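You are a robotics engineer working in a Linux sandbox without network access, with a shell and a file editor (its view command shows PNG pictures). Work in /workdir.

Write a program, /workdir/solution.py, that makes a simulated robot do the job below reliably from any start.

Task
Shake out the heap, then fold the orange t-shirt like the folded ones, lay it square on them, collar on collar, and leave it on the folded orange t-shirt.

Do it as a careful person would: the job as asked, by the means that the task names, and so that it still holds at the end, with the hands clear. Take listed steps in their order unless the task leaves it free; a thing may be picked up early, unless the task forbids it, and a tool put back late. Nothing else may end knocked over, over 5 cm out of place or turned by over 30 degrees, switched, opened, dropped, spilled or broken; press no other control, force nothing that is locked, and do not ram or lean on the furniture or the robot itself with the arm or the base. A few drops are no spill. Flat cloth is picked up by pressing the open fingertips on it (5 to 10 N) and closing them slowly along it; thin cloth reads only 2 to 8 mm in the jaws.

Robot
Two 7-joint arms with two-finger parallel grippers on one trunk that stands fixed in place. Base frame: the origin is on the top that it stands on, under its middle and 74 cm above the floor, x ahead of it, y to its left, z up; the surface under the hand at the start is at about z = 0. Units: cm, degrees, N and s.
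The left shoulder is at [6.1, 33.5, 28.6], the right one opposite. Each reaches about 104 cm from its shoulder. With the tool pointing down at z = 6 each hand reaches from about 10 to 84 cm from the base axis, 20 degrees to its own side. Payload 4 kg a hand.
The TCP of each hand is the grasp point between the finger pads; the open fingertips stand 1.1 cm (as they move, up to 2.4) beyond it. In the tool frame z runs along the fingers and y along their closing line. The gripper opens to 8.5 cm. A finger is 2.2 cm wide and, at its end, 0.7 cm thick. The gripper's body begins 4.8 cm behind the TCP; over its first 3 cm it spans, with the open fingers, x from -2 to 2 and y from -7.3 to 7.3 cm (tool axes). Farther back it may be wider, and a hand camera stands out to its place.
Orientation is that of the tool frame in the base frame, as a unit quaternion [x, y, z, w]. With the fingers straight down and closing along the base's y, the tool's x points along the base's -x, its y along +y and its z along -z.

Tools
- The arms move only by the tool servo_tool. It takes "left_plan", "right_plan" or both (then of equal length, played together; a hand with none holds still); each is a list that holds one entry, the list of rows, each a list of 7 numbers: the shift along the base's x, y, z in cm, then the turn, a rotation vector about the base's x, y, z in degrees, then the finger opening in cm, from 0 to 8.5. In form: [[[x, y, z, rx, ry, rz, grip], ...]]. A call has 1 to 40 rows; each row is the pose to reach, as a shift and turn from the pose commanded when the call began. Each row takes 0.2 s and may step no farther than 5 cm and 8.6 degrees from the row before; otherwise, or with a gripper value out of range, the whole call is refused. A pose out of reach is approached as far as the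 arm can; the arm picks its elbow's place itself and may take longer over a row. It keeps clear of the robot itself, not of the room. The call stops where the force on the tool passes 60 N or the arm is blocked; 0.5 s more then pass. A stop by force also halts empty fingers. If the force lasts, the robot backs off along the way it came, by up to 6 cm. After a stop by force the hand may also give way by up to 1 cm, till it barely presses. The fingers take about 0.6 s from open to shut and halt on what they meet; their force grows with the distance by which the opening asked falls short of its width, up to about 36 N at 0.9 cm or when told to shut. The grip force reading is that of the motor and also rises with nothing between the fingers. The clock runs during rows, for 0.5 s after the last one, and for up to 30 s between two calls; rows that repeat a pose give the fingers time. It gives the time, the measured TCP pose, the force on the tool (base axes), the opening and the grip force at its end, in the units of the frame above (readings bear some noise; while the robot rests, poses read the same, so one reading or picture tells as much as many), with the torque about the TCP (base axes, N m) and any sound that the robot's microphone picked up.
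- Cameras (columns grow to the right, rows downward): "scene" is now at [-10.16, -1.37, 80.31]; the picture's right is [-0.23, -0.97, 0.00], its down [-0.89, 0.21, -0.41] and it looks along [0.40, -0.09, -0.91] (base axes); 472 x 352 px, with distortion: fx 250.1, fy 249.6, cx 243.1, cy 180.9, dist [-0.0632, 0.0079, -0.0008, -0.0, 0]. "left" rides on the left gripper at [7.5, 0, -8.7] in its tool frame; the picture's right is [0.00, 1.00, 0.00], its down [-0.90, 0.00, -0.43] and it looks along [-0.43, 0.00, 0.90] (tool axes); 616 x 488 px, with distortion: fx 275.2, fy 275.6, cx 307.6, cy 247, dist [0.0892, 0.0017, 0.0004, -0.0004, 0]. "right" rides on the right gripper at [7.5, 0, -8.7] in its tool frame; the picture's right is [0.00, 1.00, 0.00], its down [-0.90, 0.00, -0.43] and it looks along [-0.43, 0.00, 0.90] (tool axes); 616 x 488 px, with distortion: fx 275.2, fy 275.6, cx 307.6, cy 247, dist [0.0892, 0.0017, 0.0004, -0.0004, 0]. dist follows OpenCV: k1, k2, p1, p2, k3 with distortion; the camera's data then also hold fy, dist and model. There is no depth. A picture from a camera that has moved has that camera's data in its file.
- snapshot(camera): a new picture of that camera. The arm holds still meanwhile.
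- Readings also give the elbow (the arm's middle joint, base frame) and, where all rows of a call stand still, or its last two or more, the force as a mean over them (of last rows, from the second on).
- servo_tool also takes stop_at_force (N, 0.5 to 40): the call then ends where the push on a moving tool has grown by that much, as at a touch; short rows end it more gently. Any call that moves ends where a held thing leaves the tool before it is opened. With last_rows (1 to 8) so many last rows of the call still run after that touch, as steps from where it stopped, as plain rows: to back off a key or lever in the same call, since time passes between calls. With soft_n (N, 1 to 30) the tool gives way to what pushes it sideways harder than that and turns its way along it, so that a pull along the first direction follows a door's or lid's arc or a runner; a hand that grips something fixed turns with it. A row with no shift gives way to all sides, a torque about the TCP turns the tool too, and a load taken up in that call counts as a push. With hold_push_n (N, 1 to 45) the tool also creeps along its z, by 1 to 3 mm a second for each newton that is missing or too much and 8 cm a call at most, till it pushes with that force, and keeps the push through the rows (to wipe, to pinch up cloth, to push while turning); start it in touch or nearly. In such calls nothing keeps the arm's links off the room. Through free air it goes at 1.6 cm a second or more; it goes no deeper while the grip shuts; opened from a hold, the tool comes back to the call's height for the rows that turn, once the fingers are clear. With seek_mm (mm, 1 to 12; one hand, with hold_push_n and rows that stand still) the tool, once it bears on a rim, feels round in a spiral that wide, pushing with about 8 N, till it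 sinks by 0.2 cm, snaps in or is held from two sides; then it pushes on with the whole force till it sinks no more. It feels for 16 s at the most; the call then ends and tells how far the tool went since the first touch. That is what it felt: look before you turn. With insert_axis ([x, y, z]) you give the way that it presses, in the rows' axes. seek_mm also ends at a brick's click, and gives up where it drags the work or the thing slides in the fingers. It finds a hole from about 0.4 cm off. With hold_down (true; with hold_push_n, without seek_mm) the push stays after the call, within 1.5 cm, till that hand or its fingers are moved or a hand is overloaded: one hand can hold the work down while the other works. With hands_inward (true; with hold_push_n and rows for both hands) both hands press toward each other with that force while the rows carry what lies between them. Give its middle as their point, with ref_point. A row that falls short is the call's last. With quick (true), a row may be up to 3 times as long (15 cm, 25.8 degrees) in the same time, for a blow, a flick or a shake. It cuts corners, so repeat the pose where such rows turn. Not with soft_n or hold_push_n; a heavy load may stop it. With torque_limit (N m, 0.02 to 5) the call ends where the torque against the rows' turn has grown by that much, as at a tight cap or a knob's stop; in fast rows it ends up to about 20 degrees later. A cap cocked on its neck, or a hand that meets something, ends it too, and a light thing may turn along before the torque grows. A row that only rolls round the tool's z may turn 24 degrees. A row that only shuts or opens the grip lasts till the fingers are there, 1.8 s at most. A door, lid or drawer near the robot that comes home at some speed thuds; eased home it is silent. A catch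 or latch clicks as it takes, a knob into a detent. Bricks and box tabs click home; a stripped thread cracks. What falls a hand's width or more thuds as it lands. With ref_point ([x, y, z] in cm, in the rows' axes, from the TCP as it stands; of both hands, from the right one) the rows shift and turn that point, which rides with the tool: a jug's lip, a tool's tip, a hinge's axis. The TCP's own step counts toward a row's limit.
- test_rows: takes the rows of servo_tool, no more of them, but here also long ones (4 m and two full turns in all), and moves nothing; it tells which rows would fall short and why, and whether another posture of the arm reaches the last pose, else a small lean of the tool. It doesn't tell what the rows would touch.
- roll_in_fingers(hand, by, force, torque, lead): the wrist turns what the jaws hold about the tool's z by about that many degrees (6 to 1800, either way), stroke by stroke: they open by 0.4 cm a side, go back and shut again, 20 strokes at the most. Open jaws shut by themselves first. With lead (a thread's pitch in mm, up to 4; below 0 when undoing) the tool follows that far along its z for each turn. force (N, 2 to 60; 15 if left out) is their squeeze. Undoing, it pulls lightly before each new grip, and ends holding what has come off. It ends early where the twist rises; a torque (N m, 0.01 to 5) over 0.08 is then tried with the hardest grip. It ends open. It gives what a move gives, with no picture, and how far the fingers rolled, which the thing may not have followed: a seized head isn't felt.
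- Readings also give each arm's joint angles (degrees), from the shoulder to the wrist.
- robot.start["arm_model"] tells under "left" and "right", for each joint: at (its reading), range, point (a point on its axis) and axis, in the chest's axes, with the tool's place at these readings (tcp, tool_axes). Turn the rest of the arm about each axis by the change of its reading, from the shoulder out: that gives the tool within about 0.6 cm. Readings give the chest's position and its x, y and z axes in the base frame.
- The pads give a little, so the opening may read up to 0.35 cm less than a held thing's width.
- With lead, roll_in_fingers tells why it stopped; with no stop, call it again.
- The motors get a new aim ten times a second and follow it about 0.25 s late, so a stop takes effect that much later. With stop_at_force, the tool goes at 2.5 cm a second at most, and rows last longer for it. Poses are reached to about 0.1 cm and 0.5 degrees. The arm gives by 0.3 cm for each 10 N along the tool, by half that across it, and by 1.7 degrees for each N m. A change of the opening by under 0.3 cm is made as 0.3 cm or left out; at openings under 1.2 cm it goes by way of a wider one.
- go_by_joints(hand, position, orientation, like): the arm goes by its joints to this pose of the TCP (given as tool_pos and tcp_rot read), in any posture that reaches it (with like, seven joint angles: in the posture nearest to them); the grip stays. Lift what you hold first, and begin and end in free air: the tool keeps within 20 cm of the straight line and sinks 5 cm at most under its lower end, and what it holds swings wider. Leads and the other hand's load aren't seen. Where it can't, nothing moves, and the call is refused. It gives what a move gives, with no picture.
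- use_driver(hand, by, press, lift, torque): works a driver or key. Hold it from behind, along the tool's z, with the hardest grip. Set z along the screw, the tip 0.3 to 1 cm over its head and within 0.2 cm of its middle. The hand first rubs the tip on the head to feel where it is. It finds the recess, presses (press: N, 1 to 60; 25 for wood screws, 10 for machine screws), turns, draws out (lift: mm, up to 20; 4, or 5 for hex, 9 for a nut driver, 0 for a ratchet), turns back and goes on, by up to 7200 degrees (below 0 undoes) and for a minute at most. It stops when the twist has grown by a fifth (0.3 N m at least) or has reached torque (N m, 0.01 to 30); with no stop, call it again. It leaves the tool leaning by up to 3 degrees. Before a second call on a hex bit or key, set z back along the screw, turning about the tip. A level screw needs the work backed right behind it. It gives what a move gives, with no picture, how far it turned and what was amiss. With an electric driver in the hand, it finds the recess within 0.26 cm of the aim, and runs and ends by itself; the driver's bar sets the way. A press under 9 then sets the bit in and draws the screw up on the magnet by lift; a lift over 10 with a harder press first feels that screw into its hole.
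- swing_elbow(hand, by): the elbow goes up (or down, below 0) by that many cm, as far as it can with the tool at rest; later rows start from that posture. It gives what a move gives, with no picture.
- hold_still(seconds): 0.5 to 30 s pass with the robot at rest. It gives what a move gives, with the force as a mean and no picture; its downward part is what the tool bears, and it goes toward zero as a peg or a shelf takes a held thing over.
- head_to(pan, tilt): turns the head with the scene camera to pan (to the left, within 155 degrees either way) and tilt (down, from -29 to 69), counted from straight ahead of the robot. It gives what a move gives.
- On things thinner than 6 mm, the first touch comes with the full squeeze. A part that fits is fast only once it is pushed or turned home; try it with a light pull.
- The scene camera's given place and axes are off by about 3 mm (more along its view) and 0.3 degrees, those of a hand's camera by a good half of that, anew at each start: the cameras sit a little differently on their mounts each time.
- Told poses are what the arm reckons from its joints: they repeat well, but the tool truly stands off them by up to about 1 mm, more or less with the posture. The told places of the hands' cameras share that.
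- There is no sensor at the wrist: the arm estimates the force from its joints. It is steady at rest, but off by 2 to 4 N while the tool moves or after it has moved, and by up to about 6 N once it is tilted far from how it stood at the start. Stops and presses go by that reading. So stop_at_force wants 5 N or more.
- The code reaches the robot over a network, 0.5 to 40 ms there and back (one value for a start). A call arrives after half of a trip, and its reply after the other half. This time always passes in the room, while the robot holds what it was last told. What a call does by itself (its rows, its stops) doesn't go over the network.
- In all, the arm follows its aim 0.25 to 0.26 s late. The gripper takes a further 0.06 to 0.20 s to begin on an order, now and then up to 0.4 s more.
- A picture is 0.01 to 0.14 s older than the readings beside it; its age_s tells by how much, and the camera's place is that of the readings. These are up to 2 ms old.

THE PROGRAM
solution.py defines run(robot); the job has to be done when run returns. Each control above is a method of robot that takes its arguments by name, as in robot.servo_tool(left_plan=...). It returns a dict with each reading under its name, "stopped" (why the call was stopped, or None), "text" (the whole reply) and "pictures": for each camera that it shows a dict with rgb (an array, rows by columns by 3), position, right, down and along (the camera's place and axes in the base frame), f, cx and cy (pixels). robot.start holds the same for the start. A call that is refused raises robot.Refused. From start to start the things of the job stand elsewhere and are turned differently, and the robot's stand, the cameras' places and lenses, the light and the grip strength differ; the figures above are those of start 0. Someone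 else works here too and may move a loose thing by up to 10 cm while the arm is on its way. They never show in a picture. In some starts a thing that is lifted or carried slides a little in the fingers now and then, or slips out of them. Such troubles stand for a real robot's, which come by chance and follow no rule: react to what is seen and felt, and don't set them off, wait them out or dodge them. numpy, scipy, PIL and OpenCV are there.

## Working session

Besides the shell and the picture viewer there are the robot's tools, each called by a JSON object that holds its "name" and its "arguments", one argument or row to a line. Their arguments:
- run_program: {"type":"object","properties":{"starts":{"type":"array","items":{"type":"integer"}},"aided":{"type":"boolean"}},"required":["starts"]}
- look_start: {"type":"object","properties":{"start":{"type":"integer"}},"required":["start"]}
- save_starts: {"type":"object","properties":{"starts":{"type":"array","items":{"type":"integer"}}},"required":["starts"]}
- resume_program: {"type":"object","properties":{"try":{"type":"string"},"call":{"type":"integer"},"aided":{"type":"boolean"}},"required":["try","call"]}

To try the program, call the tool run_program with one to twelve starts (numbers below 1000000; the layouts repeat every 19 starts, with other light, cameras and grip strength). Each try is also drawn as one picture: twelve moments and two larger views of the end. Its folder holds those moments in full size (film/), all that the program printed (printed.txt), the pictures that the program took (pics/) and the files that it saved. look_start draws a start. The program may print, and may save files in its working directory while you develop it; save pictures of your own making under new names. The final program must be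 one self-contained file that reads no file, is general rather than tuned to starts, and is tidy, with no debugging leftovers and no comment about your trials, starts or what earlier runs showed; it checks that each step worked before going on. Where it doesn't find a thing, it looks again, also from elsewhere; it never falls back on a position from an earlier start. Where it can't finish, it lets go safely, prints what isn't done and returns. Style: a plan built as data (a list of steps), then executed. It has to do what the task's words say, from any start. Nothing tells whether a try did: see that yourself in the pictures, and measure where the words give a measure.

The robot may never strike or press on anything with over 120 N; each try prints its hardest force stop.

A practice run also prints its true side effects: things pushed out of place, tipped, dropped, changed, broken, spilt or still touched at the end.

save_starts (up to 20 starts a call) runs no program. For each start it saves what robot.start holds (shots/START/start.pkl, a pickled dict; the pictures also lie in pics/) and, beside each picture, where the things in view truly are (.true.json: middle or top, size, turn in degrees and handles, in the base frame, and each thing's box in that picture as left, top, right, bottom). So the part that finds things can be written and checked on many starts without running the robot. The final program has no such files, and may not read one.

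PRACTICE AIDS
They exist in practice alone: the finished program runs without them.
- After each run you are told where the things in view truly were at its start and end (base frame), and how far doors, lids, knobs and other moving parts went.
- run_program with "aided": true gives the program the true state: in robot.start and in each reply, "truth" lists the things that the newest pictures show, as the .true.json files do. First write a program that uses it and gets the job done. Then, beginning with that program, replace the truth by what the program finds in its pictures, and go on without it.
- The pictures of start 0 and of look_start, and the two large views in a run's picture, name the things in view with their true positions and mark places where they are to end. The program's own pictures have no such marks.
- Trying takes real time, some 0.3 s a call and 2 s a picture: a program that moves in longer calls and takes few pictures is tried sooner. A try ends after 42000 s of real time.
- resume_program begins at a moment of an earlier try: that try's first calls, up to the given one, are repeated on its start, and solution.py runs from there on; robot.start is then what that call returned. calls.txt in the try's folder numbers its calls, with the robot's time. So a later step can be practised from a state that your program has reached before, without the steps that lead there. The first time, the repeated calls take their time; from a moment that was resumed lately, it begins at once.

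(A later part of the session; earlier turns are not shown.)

View /workdir/pics/a.png

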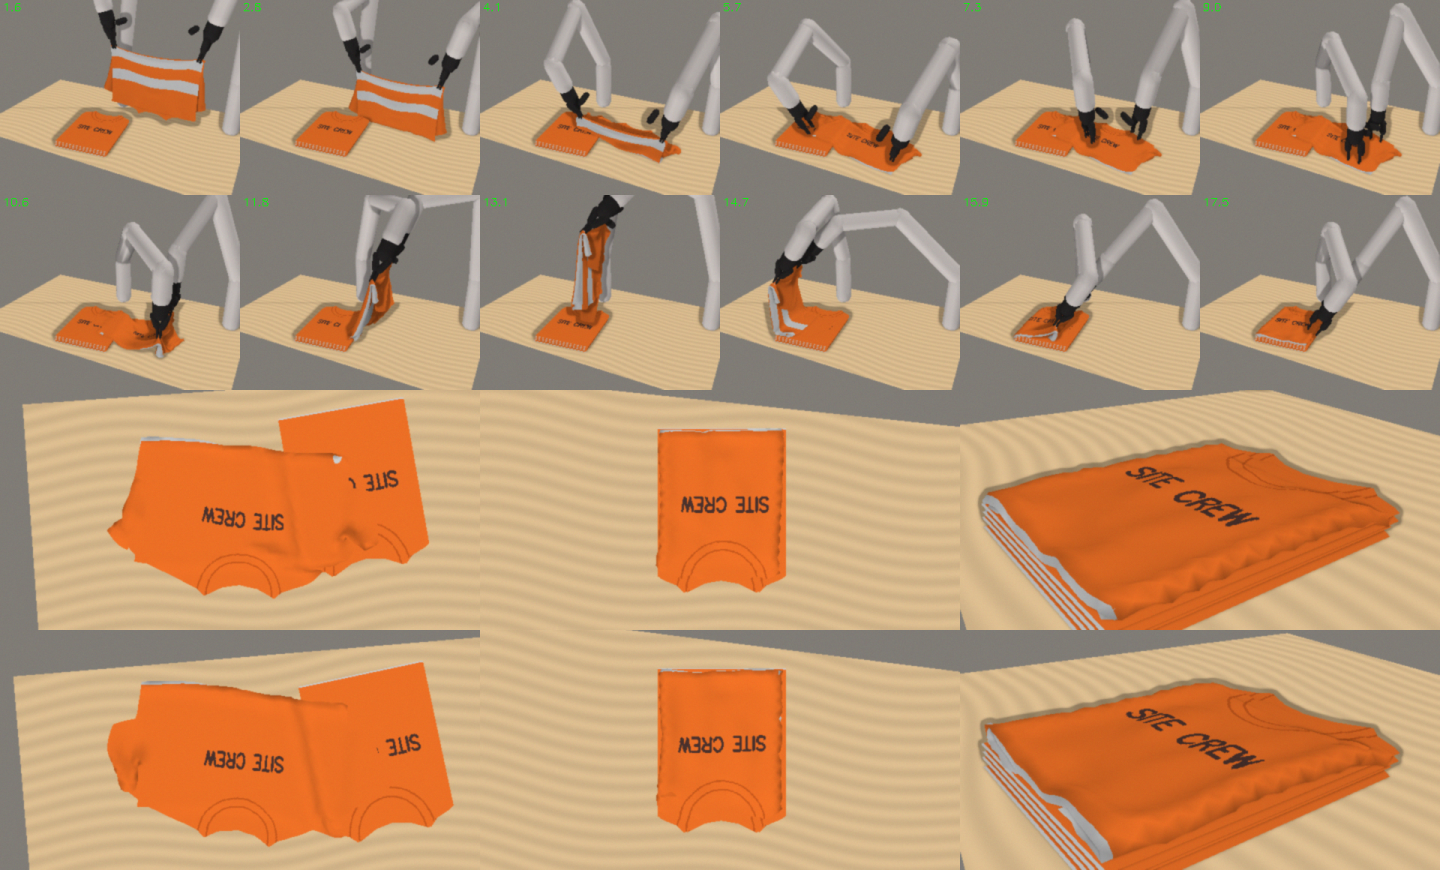

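```bash
cd /workdir; ls dev runs; wc -l dev/*.py
```

```text
dev:
base.py
base2.py
cam.py
cloth.py
e1.py
fake.py
jit.py
kin.py
l1.py
l2.py
l3.py
mk.sh
mont.py
sim.py
t1.py
x1.py

runs:
002_start1
003_start0
004_start0
004_start3
004_start5
004_start8
005_start3
006_start3
007_start3
   73 dev/base.py
   88 dev/base2.py
   30 dev/cam.py
  150 dev/cloth.py
   31 dev/e1.py
   41 dev/fake.py
  173 dev/jit.py
   21 dev/kin.py
   19 dev/l1.py
   32 dev/l2.py
   24 dev/l3.py
   13 dev/mont.py
  258 dev/sim.py
   40 dev/t1.py
   61 dev/x1.py
 1054 total
```

```bash
cd /workdir; cat dev/base2.py; cat dev/x1.py
```

```text
import time
import numpy as np, cv2
from scipy.spatial.transform import Rotation as Rot
HANDS=('left','right');SIDE={'left':1,'right':-1};UP=np.array([0,0,1.])
def unit(v):
    v=np.asarray(v,float);return v/np.linalg.norm(v)
def tipz(g):return float(np.interp(g,[0,2,4,6,8.5],[2.4,2.33,2.14,1.8,1.1]))
def project(p,P):
    d=np.asarray(P,float)-p['position'];z=d@p['along'];x=d@p['right']/z;y=d@p['down']/z
    k1,k2,p1,p2,k3=p['dist'];r=x*x+y*y;g=1+k1*r+k2*r*r+k3*r**3
    uv=np.stack([(x*g+2*p1*x*y+p2*(r+2*x*x))*p['f']+p['cx'],(y*g+p1*(r+2*y*y)+2*p2*x*y)*p['fy']+p['cy']],-1)
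    uv[(z<1)|(r>3)]=-1e4
    return uv
def orange(rgb):
    r,g,b=np.moveaxis(rgb.astype(np.float32)+4,-1,0);return (r>1.42*g)&(g>1.35*b)
class Bot:
    def __init__(s,robot):
        s.r=robot;s.last=robot.start;s.t0=time.time();s.verb=True
        s.grip={h:(s.last[h+'_finger_gap'] if s.last[h+'_finger_gap']>2 else 0) for h in HANDS};s.grip={h:min(g,8.5) for h,g in s.grip.items()}
        s.sh={h:np.array([6.05,33.5*SIDE[h],28.6]) for h in HANDS}
    def pos(s,h):return np.array(s.last[h+'_tool_pos'])
    def rot(s,h):return Rot.from_quat(s.last[h+'_tcp_rot'])
    def log(s,tag=''):
        l=s.last
        if not s.verb:return
        print(f"[{time.time()-s.t0:.0f}s sim {l['time_s']}] {tag} {(l.get('stopped') or '')[:90]}",*[f"\n   {h[0]} {np.round(l[h+'_tool_pos'],1).tolist()} F{l[h+'_contact_force']} gap {l[h+'_finger_gap']} q{np.round(l[h+'_joint angles']).astype(int).tolist()}" for h in HANDS],flush=True)
        t=s.truth()
        if t:print('   T',t['own_corners'],t['neck'])
    def truth(s,name='orange work t-shirt'):
        return ([t for t in s.last.get('truth') or [] if t['name']==name]+[None])[0]
    def aim(s,h,p,z=-UP,cam=None):
        c=np.asarray(p,float)-s.sh[h];n=np.linalg.norm(c);c=c/n;z=unit(z)
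        lo,hi=(np.arccos(np.clip((n*n+31*31-d*d)/(62*n),-1,1)) for d in(29,67))
        t=np.clip(np.arccos(z@c),lo,hi);z=c*np.cos(t)+unit(z-c*(z@c))*np.sin(t)
        y=np.cross(c*n-31*z if cam is None else cam,UP);y=unit(y-z*(y@z))
        return Rot.from_matrix(np.stack([np.cross(y,z),y,z],1))
    def aim_flat(s,h,p,cam,lean0=0):
        best=None
        for turn in range(-90,91,10):
            y=Rot.from_euler('z',turn,degrees=True).apply(unit(np.cross(cam,UP)))
            for lean in range(-40,41,4):
                z=Rot.from_rotvec(y*lean,degrees=True).apply(-UP);d=[np.linalg.norm(p+UP*k-31*z-s.sh[h]) for k in(2,8)]
                cost=abs(turn)+abs(lean-lean0)*1.5+100*(max(0,28-min(d))+max(0,max(d)-69))
                if best is None or cost<best[0]:best=cost,y,z
        _,y,z=best;return Rot.from_matrix(np.stack([np.cross(y,z),y,z],1))
    def path(s,ways,step=4.8,turn=8.4,tag='',**kw):
        cur={h:(s.pos(h),s.rot(h),s.grip[h]) for h in HANDS};used=[h for h in HANDS if any(h in w for w in ways)];rows={h:[] for h in used}
        if step>5:kw['quick']=True
        for w in ways:
            nx={h:tuple(c if v is None else v for c,v in zip(cur[h],(tuple(w.get(h,()))+(None,)*3)[:3])) for h in HANDS};n=w.get('n',1)
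            for h in used:n=max(n,int(np.ceil(np.linalg.norm(np.array(nx[h][0])-cur[h][0])/w.get('step',step))),int(np.ceil(np.degrees((nx[h][1]*cur[h][1].inv()).magnitude())/turn)))
            for h in used:
                d=(nx[h][1]*cur[h][1].inv()).as_rotvec()
                rows[h]+=[(cur[h][0]+(np.array(nx[h][0])-cur[h][0])*i/n,Rot.from_rotvec(d*i/n)*cur[h][1],nx[h][2]) for i in range(1,n+1)]
            cur={h:(np.array(nx[h][0],float),)+nx[h][1:] for h in HANDS}
        for a in range(0,len(rows[used[0]]),40):
            plan={}
            for h in used:
                p0,r0=s.pos(h),s.rot(h)
                plan[h+'_plan']=[[[*map(float,p-p0),*map(float,(r*r0.inv()).as_rotvec(degrees=True)),float(g)] for p,r,g in rows[h][a:a+40]]];s.grip[h]=rows[h][a:a+40][-1][2]
            t=s.r.test_rows(**plan)['text']
            if 'short' in t:print('TEST',tag,t[:500])
            s.last=s.r.servo_tool(**plan,**kw)
            if s.last['stopped']:break
        s.log(f'{tag} ({len(rows[used[0]])} rows)')
        if s.last['stopped'] and 'stop_at_force' not in kw:raise RuntimeError(s.last['stopped'])
        if not s.last['stopped']:
            for h in used:
                e=np.linalg.norm(s.pos(h)-cur[h][0])
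                if e>3:raise RuntimeError(f'{h} short by {e}')
        return s.last
    def fast(s,ways,**kw):return s.path(ways,step=9,turn=15,**kw)
    def snap(s,c):
        o=s.r.snapshot(camera=c);s.last=dict(s.last,truth=o.get('truth') or s.last.get('truth'));p=o['pictures'][c]
        for k in('position','right','down','along'):p[k]=np.array(p[k])
        return p
    def head(s,pan,tilt):s.last=s.r.head_to(pan=pan,tilt=tilt)
    def unwind(s,hands=HANDS):
        q={h:s.last[h+'_joint angles'][6] for h in hands};r={h:s.rot(h) for h in hands}
        s.path([{h:(None,r[h]*Rot.from_rotvec([0,0,-q[h]*k/2],degrees=True)) for h in hands} for k in(1,2)],turn=23,tag='unwind')
    def pinch(s,pts,g=4.5,over=7,press=.05,tag='pinch'):
        """pts: hand -> (point on the support, jaw direction)"""
        R={h:s.aim_flat(h,p,j) for h,(p,j) in pts.items()}
        at=lambda h,g,up:(pts[h][0]-R[h].as_matrix()[:,2]*tipz(g)+UP*(up+abs(R[h].as_matrix()[2,0])*1.0),R[h],g)
        s.fast([{h:at(h,g,over) for h in pts},dict({h:at(h,g,1.5) for h in pts},step=4),{h:at(h,g,-press) for h in pts}],tag=tag+' down')
        return at
    def shut(s,at,hands,g=4.5,press=.05,tag='shut'):
        s.path([{h:at(h,g/2,-press) for h in hands},{h:at(h,0,-press+.1) for h in hands}],tag=tag)
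def heap_corner(b,c):
    p=b.snap('left');S=5;X,Y=np.meshgrid(np.arange(c[0]-25,c[0]+25,1/S),np.arange(c[1]-25,c[1]+25,1/S),indexing='ij')
    uv=project(p,np.stack([X,Y,X*0+.4],-1)).astype(np.float32);m=orange(cv2.remap(p['rgb'],uv[...,0],uv[...,1],cv2.INTER_LINEAR)).astype(np.uint8)
    C=max(cv2.findContours(m,cv2.RETR_EXTERNAL,cv2.CHAIN_APPROX_NONE)[0],key=len)[:,0];P=np.c_[X[C[:,1],C[:,0]],Y[C[:,1],C[:,0]]]
    inw=(np.roll(P,15,0)+np.roll(P,-15,0))/2-P;i=np.argmax(P@[-.6,-.8]+1.5*np.linalg.norm(inw,axis=1))
    return np.r_[P[i],0],np.r_[unit(inw[i]),0]
def phase1(b):
    c=np.array(b.truth()['centre']);b.unwind()
    v=np.array([max(c[0]-4,24 if abs(c[1]-45)<25 else 0),c[1]-14,26]);w=np.array([36,-32,45.])
    b.fast([{'left':(v,b.aim('left',v,[.3,0,-1],[0,1,0])),'right':(w,b.aim('right',w,[.4,.6,-.7]))}],tag='view')
    p,d=heap_corner(b,c);print('corner',p,d)
    at=b.pinch({'left':(p+d*2,np.cross(d,UP))},g=5.5,over=12);b.snap('left');b.shut(at,['left'],5.5)
    top=np.array([48,14,90.]);m=(b.pos('left')+top)/2;m[2]=35;w=np.array([40,-20,32.])
    b.path([{'left':(m,b.aim('left',m,[.3,-.1,-1]))},{'left':(top,b.aim('left',top,[1,-.4,-.2])),'right':(w,b.aim('right',w,[.4,.85,-.35]))}],step=7,turn=12,tag='lift')
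    b.head(8,30);b.snap('scene');b.snap('right')
    T=np.array(b.truth()['own_corners']);k=T[:,2].argmin();t=T[k];D=top[2]-t[2];print('lowest',k,t,D)
    z=unit([.4,.85,-.3]);R=b.aim('right',t,z);t=t+UP*2.2
    b.fast([{'right':(t-z*11,R,8.5)}],tag='near');b.snap('scene');b.snap('right');t=np.array(b.truth()['own_corners'][k])+UP*2.2
    b.path([{'right':(t+z*.3,R,8.5)},{'right':(None,None,0),'n':2}],tag='grab')
    L=D-5;hold=lambda x,z,zz,y0=0:{h:(q,b.aim(h,q,[zz,-.45*SIDE[h],-.6])) for h in HANDS for q in[np.array([x,y0+SIDE[h]*L/2,z])]}
    b.path([hold(50,58,.7)],step=7,turn=12,tag='spread');b.snap('scene')
    return k,L
def phase1b(b,k,L,y0):
    hold=lambda x,z,zz:{h:(q,b.aim(h,q,[zz,-.3*SIDE[h],-.8])) for h in HANDS for q in[np.array([x,y0+SIDE[h]*L/2,z])]}
    b.path([hold(60,50,.7),hold(26,16,0)],step=7,turn=12,tag='lay')
    q=b.pos('left')+[4,-4,14];b.fast([{'left':(None,None,6),'n':2},{'left':(q,b.aim('left',q,[.2,-.2,-1]),6)}],tag='release')
    b.head(0,52);b.snap('scene');b.snap('left')
    T=np.array(b.truth()['own_corners']);t=T[1-k].copy();t[2]=0 if t[2]<2.5 else 3.7
    d=unit([-1,.35,0]);at=b.pinch({'left':(t+d*2.5,np.cross(d,UP))});b.snap('left');b.shut(at,['left'])
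def frame(b):
    f=max([t for t in b.last['truth'] if t['name'].startswith('folded')],key=lambda t:t['centre'][2]);a=np.radians(f['yaw']-90)
    A=np.array([np.cos(a),np.sin(a),0]);B=np.cross(UP,A);c=np.r_[f['centre'][:2],0];return A,B,lambda a,w,z:c+A*a+B*w+UP*z
def phase2a(b,A,B,W,w=21.5):
    both=lambda a,z,fw,g=None,w=w,**k:dict({h:(q,b.aim(h,q,A*fw-UP-B*SIDE[h]*.15,B),g) for h in HANDS for q in[W(a,w*SIDE[h],z)]},**k)
    m=(b.pos('left')+b.pos('right'))/2;m[2]=45
    b.path([{h:(q,b.aim(h,q,[.3,0,-1],[0,1,0])) for h in HANDS for q in[m+[0,SIDE[h]*18,0]]},both(8,76,1.5)],step=7,turn=12,tag='hem hold')
    b.path([both(14,78,1.5),both(4,72,1.5),both(14,78,1.5),both(8,76,1.5),both(8,76,1.5,n=3)],step=14,turn=20,tag='shake')
    b.head(float(np.degrees(np.arctan2(W(8,0,0)[1],W(8,0,0)[0]+16))),40);b.snap('scene')
    b.path([both(26,71,1.5),both(16,66,1.3),both(-19,32.5,.3),both(9,7.5,0)],step=5.5,turn=10,tag='half fold')
    b.fast([both(9,7.5,0,4,n=2),both(10,14,0,4),both(0,30,.2,4,w=32)],tag='release')
    b.head(float(np.degrees(np.arctan2(W(0,0,0)[1],W(0,0,0)[0]+16))),56);[b.snap(c) for c in('scene','left','right')]
def phase2b(b,A,B,W,cuffs,fold=-17.5):
    at=b.pinch({h:(cuffs[h],A) for h in HANDS},tag='cuffs');[b.snap(c) for c in HANDS];b.shut(at,HANDS)
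    o=W(0,0,0)
    for h in HANDS:
        k=SIDE[h];a=(cuffs[h]-o)@A;r=abs((cuffs[h]-o)@B)-13+1;ways=[]
        for t in np.linspace(.5,3.0,5):q=W(a,k*(13+r*np.cos(t)),7+(r-3)*np.sin(t));ways.append({h:(q,b.aim(h,q,-UP,A))})
        q=W(a-4,24*k,24)
        b.path(ways+[{h:(None,None,4),'n':2},{h:(W(a,k*(13-r),17),None,4)},{h:(q,b.aim(h,q,-UP,A),4)}],step=7,turn=12,tag='fold '+h);b.snap('scene')
    [b.snap(c) for c in HANDS]
def phase2c(b,A,B,W,fold=-17.5):
    at=b.pinch({h:(W(fold+1.5,10.5*SIDE[h],3.9),A) for h in HANDS},g=5.5,tag='end');[b.snap(c) for c in HANDS];b.shut(at,HANDS,5.5)
    both=lambda a,z,fw,g=None,w=10.5,**k:dict({h:(q,b.aim(h,q,A*fw-UP-B*SIDE[h]*.2,A),g) for h in HANDS for q in[W(a,w*SIDE[h],z)]},**k)
    b.path([both(-8,26,0),both(-12,43,.2),both(-20,41,.2)],tag='lift');b.snap('scene')
    b.path([both(16,7.5,0)],tag='lay');b.snap('scene')
    b.fast([both(16,7.5,0,5,n=2),both(17,14,0,5),both(-5,32,.2,5,w=30)],tag='release');[b.snap(c) for c in('scene','left','right')]
def cuff_truth(b,A,B,W):
    T=np.array(b.truth()['own_corners'][2:]);o=W(0,0,0);out={}
    for t in T:
        k=np.sign((t-o)@B);p=t-A*4.5-B*k*4.5;p[2]=0 if abs((p-o)@B)>15 else 3.7;out['left' if k>0 else 'right']=p
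    return out
```

```bash
cd /workdir; cat dev/l3.py; cat dev/l1.py; cat dev/t1.py
```

```text
import sys;sys.path.insert(0,'/workdir/dev')
from l2 import *
s=Sim(int(sys.argv[1]),out='/tmp',heap=False,Lb=float(sys.argv[2]));s.every=.4;c=s.c;b=Bot(s);b.verb=False;A,B,W=frame(b);X,Y=np.eye(3)[:2]
ym=s.pile[1]+float(sys.argv[3])
def line(x,z,ln=0,g=None,**k):return dict({h:(q,b.aim(h,q,-UP-Y*SIDE[h]*.3+X*ln,-Y*SIDE[h]),g) for h in HANDS for q in[np.array([x,ym+SIDE[h]*22.3,z])]},**k)
for h in HANDS:s.place(h,*line(30,46)[h][:2],like=(0,20,0,90,0,70,0))
s.hang({'left':(22,-16),'right':(-22,-16)})
d=c.U[:,1]+16;c.x[:,2]=46-abs(d);c.x[:,0]=30-np.tanh(d)*.5
for h in HANDS:H=s.held[h];H['q']=(c.x[H['i'],:3]-s.P[h])@s.R[h]
c.damp=4;s.wait(1.5);c.damp=1.2;s.film=[];b.last=s.read();b.grip={h:0 for h in HANDS};TV=[]
try:
    b.path([line(18,39),line(52,4.5,-.4)],tag='half')
    b.fast([line(52,4.5,-.4,3.5,n=2),line(55,13,-.4,3.5)])
    TV+=[tv(s,np.array([40,ym]))]
    at=lambda u,v:c.x[c.near(u,v),:3]*[1,1,0]
    pts={'left':(at(14,11.5),X),'right':(at(14,-13),-X)}
    for h in HANDS:pts[h][0][2]=s.floor_at(pts[h][0])+.3
    f=b.pinch(pts);b.shut(f,HANDS);L=np.linalg.norm(b.pos('left')-b.pos('right'));mid=(b.pos('left')+b.pos('right'))/2
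    def pair(m,ln=0,g=None,**k):return dict({h:(q,b.aim(h,q,-UP+A*SIDE[h]*.1-B*ln,A*SIDE[h]),g) for h in HANDS for q in[m-A*SIDE[h]*L/2]},**k)
    b.path([pair(mid+UP*8),pair(W(2,14,60),.7),pair(W(2,12,57),.7),pair(W(2,-14,32),.7),pair(W(2,13,7),.6)],tag='S')
    b.fast([pair(W(2,13,7),.6,4,n=2),pair(W(2,18,15),.6,4)])
    TV+=[s.topview(2400)[100:420],s.free(W(30,40,25),W(0,0,3),700,640,320,False)]
except RuntimeError as e:print(e)
print(s.score(),s.t,*s.notes,sep='\n');small(s,TV,12,name=f'/workdir/pics/{sys.argv[4]}.png')
import sys;sys.path.insert(0,'/workdir/dev')
from sim import *
exec(open('/workdir/dev/base2.py').read());exec(open('/workdir/dev/x1.py').read())
s=Sim(int(sys.argv[1]),out='/tmp',heap=False);s.every=.5
c=s.c;c.x[:,:3]=np.c_[-c.U[:,1],c.U[:,0],np.full(c.n,.3)]+[200,0,0];s.asleep=99
b=Bot(s);b.verb=False;A,B,W=frame(b)
top=np.array([48,14,90.]);s.place('left',top,b.aim('left',top,[1,-.4,-.2]));w=np.array([48,-50,90.]);s.place('right',w,b.aim('right',w,[1,0,0]))
s.hang({'left':(7,17.5),'right':(-22,-45)});s.drop('right');s.g['right']=s.gc['right']=8.5
w=np.array([40,-20,32.]);s.place('right',w,b.aim('right',w,[.4,.85,-.35]));c.damp=4;s.wait(2.5);c.damp=1.2;s.film=[];b.last=s.read();b.grip['left']=0
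try:
    T=np.array(b.truth()['own_corners']);k=T[:,2].argmin();t=T[k];D=top[2]-t[2];print('lowest',k,t,D)
    z=unit([.4,.85,-.3]);R=b.aim('right',t,z);t=t+UP*2.2
    b.fast([{'right':(t-z*11,R,8.5)}],tag='near');b.snap('scene');b.snap('right');t=np.array(b.truth()['own_corners'][k])+UP*2.2
    b.path([{'right':(t+z*.3,R,8.5)},{'right':(None,None,0),'n':2}],tag='grab')
    L=D-7;hold=lambda x,z,zz,y0=0:{h:(q,b.aim(h,q,[zz,-.45*SIDE[h],-.6])) for h in HANDS for q in[np.array([x,y0+SIDE[h]*L/2,z])]}
    b.path([hold(50,58,.7)],step=7,turn=12,tag='spread');b.snap('scene');TV=[]
    phase1b(b,k,L,s.pile[1]+24+L/2-21);phase2a(b,A,B,W);TV=[s.topview(2200)];phase2b(b,A,B,W,cuff_truth(b,A,B,W));TV+=[s.topview(2200)];phase2c(b,A,B,W);TV+=[s.topview(2200)]
except RuntimeError as e:print(e)
print(s.score(),s.t,*s.notes,sep='\n');s.sheet(extra=[t[100:420] for t in TV],n=18);im=cv2.imread('/workdir/pics/a.png');cv2.imwrite('/workdir/pics/a.png',cv2.resize(im,None,fx=.75,fy=.75,interpolation=cv2.INTER_AREA))
import sys;sys.path.insert(0,'/workdir/dev')
import cam,numpy as np,cv2,mont,time
from cloth import outline
K=2
def pattern():
    im=np.zeros((72*K,80*K),np.uint8);P=outline();cv2.fillPoly(im,[np.round(np.c_[P[:,0]+40,P[:,1]+50]*K).astype(np.int32)],1)
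    for a,b in((-22,-17),(-33.5,-28)):im[int((a+50)*K):int((b+50)*K)]*=2
    return im
PAT=pattern()
def orange(rgb):
    r,g,b=np.moveaxis(rgb.astype(np.float32)+4,-1,0);return (r>1.42*g)&(g>1.35*b)
def draw(A,B,L,side,shape,m=10):
    e=(B-A)/L;n=np.array([-e[1],e[0]])/np.linalg.norm(e);o=[]
    for k in(side,-side):
        M=np.c_[e,n*k,A-m*e+[40,50]]*K;o.append(cv2.warpAffine(PAT,M,shape[::-1],flags=cv2.INTER_NEAREST|cv2.WARP_INVERSE_MAP))
    return np.where(o[0]>0,o[0],o[1])
def fit(obs,L):
    w=obs.astype(np.float32)*2-1;tot=obs.sum()
    def sc(x,side):
        d=draw(x[:2],x[2:],L,side,obs.shape)==1;i=(d&obs).sum();return i/(tot+d.sum()-i)-.002*(np.linalg.norm(x[:2]-x[2:])-L-1)**2*.3
    M=[(22.5,-45.5),(34,1),(20,11),(0,15),(8,17),(12,-45.5)];M2=M+[(-u,v) for u,v in M if u]
    C=sorted(((sc(np.array(a+b,float),k),a+b,k) for a in M for b in M2 if a!=b for k in(1,-1)),reverse=True);out=[]
    for s0,x,k in C[:6]:
        x=np.array(x,float)
        for st in(4,2,1):
            for _ in range(4):
                c=[x+d*st for d in np.vstack([np.eye(4),-np.eye(4)])];v=[sc(q,k) for q in c];i=np.argmax(v)
                if v[i]<=s0:break
                x,s0=c[i],v[i]
        out.append((round(s0,3),x.tolist(),k))
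    return sorted(out,reverse=True)
if __name__=='__main__':
  ims=[]
  for f,l,r in eval(sys.argv[1]):
    p=cam.load(f);l=np.array(l);r=np.array(r);L=np.linalg.norm(r-l);e=(r-l)/L
    def rect(s):
        S,D=np.meshgrid(np.arange(-10,L+10,1/s),np.arange(0,55,1/s));uv=cam.project(p,l+S[...,None]*e-D[...,None]*[0,0,1]).astype(np.float32);return cv2.remap(p['rgb'],uv[...,0],uv[...,1],cv2.INTER_LINEAR)
    obs=orange(rect(1));t=time.time();o=fit(obs,L);print(time.time()-t,*o,sep='\n');x=np.array(o[0][1]);d=draw(x[:2],x[2:],L,o[0][2],obs.shape)
    ims+=[rect(5)[...,::-1],np.stack([(d==2)*255,(d==1)*160,obs*200],-1).astype(np.uint8)]
  mont.mont(ims,4,430,280)
```

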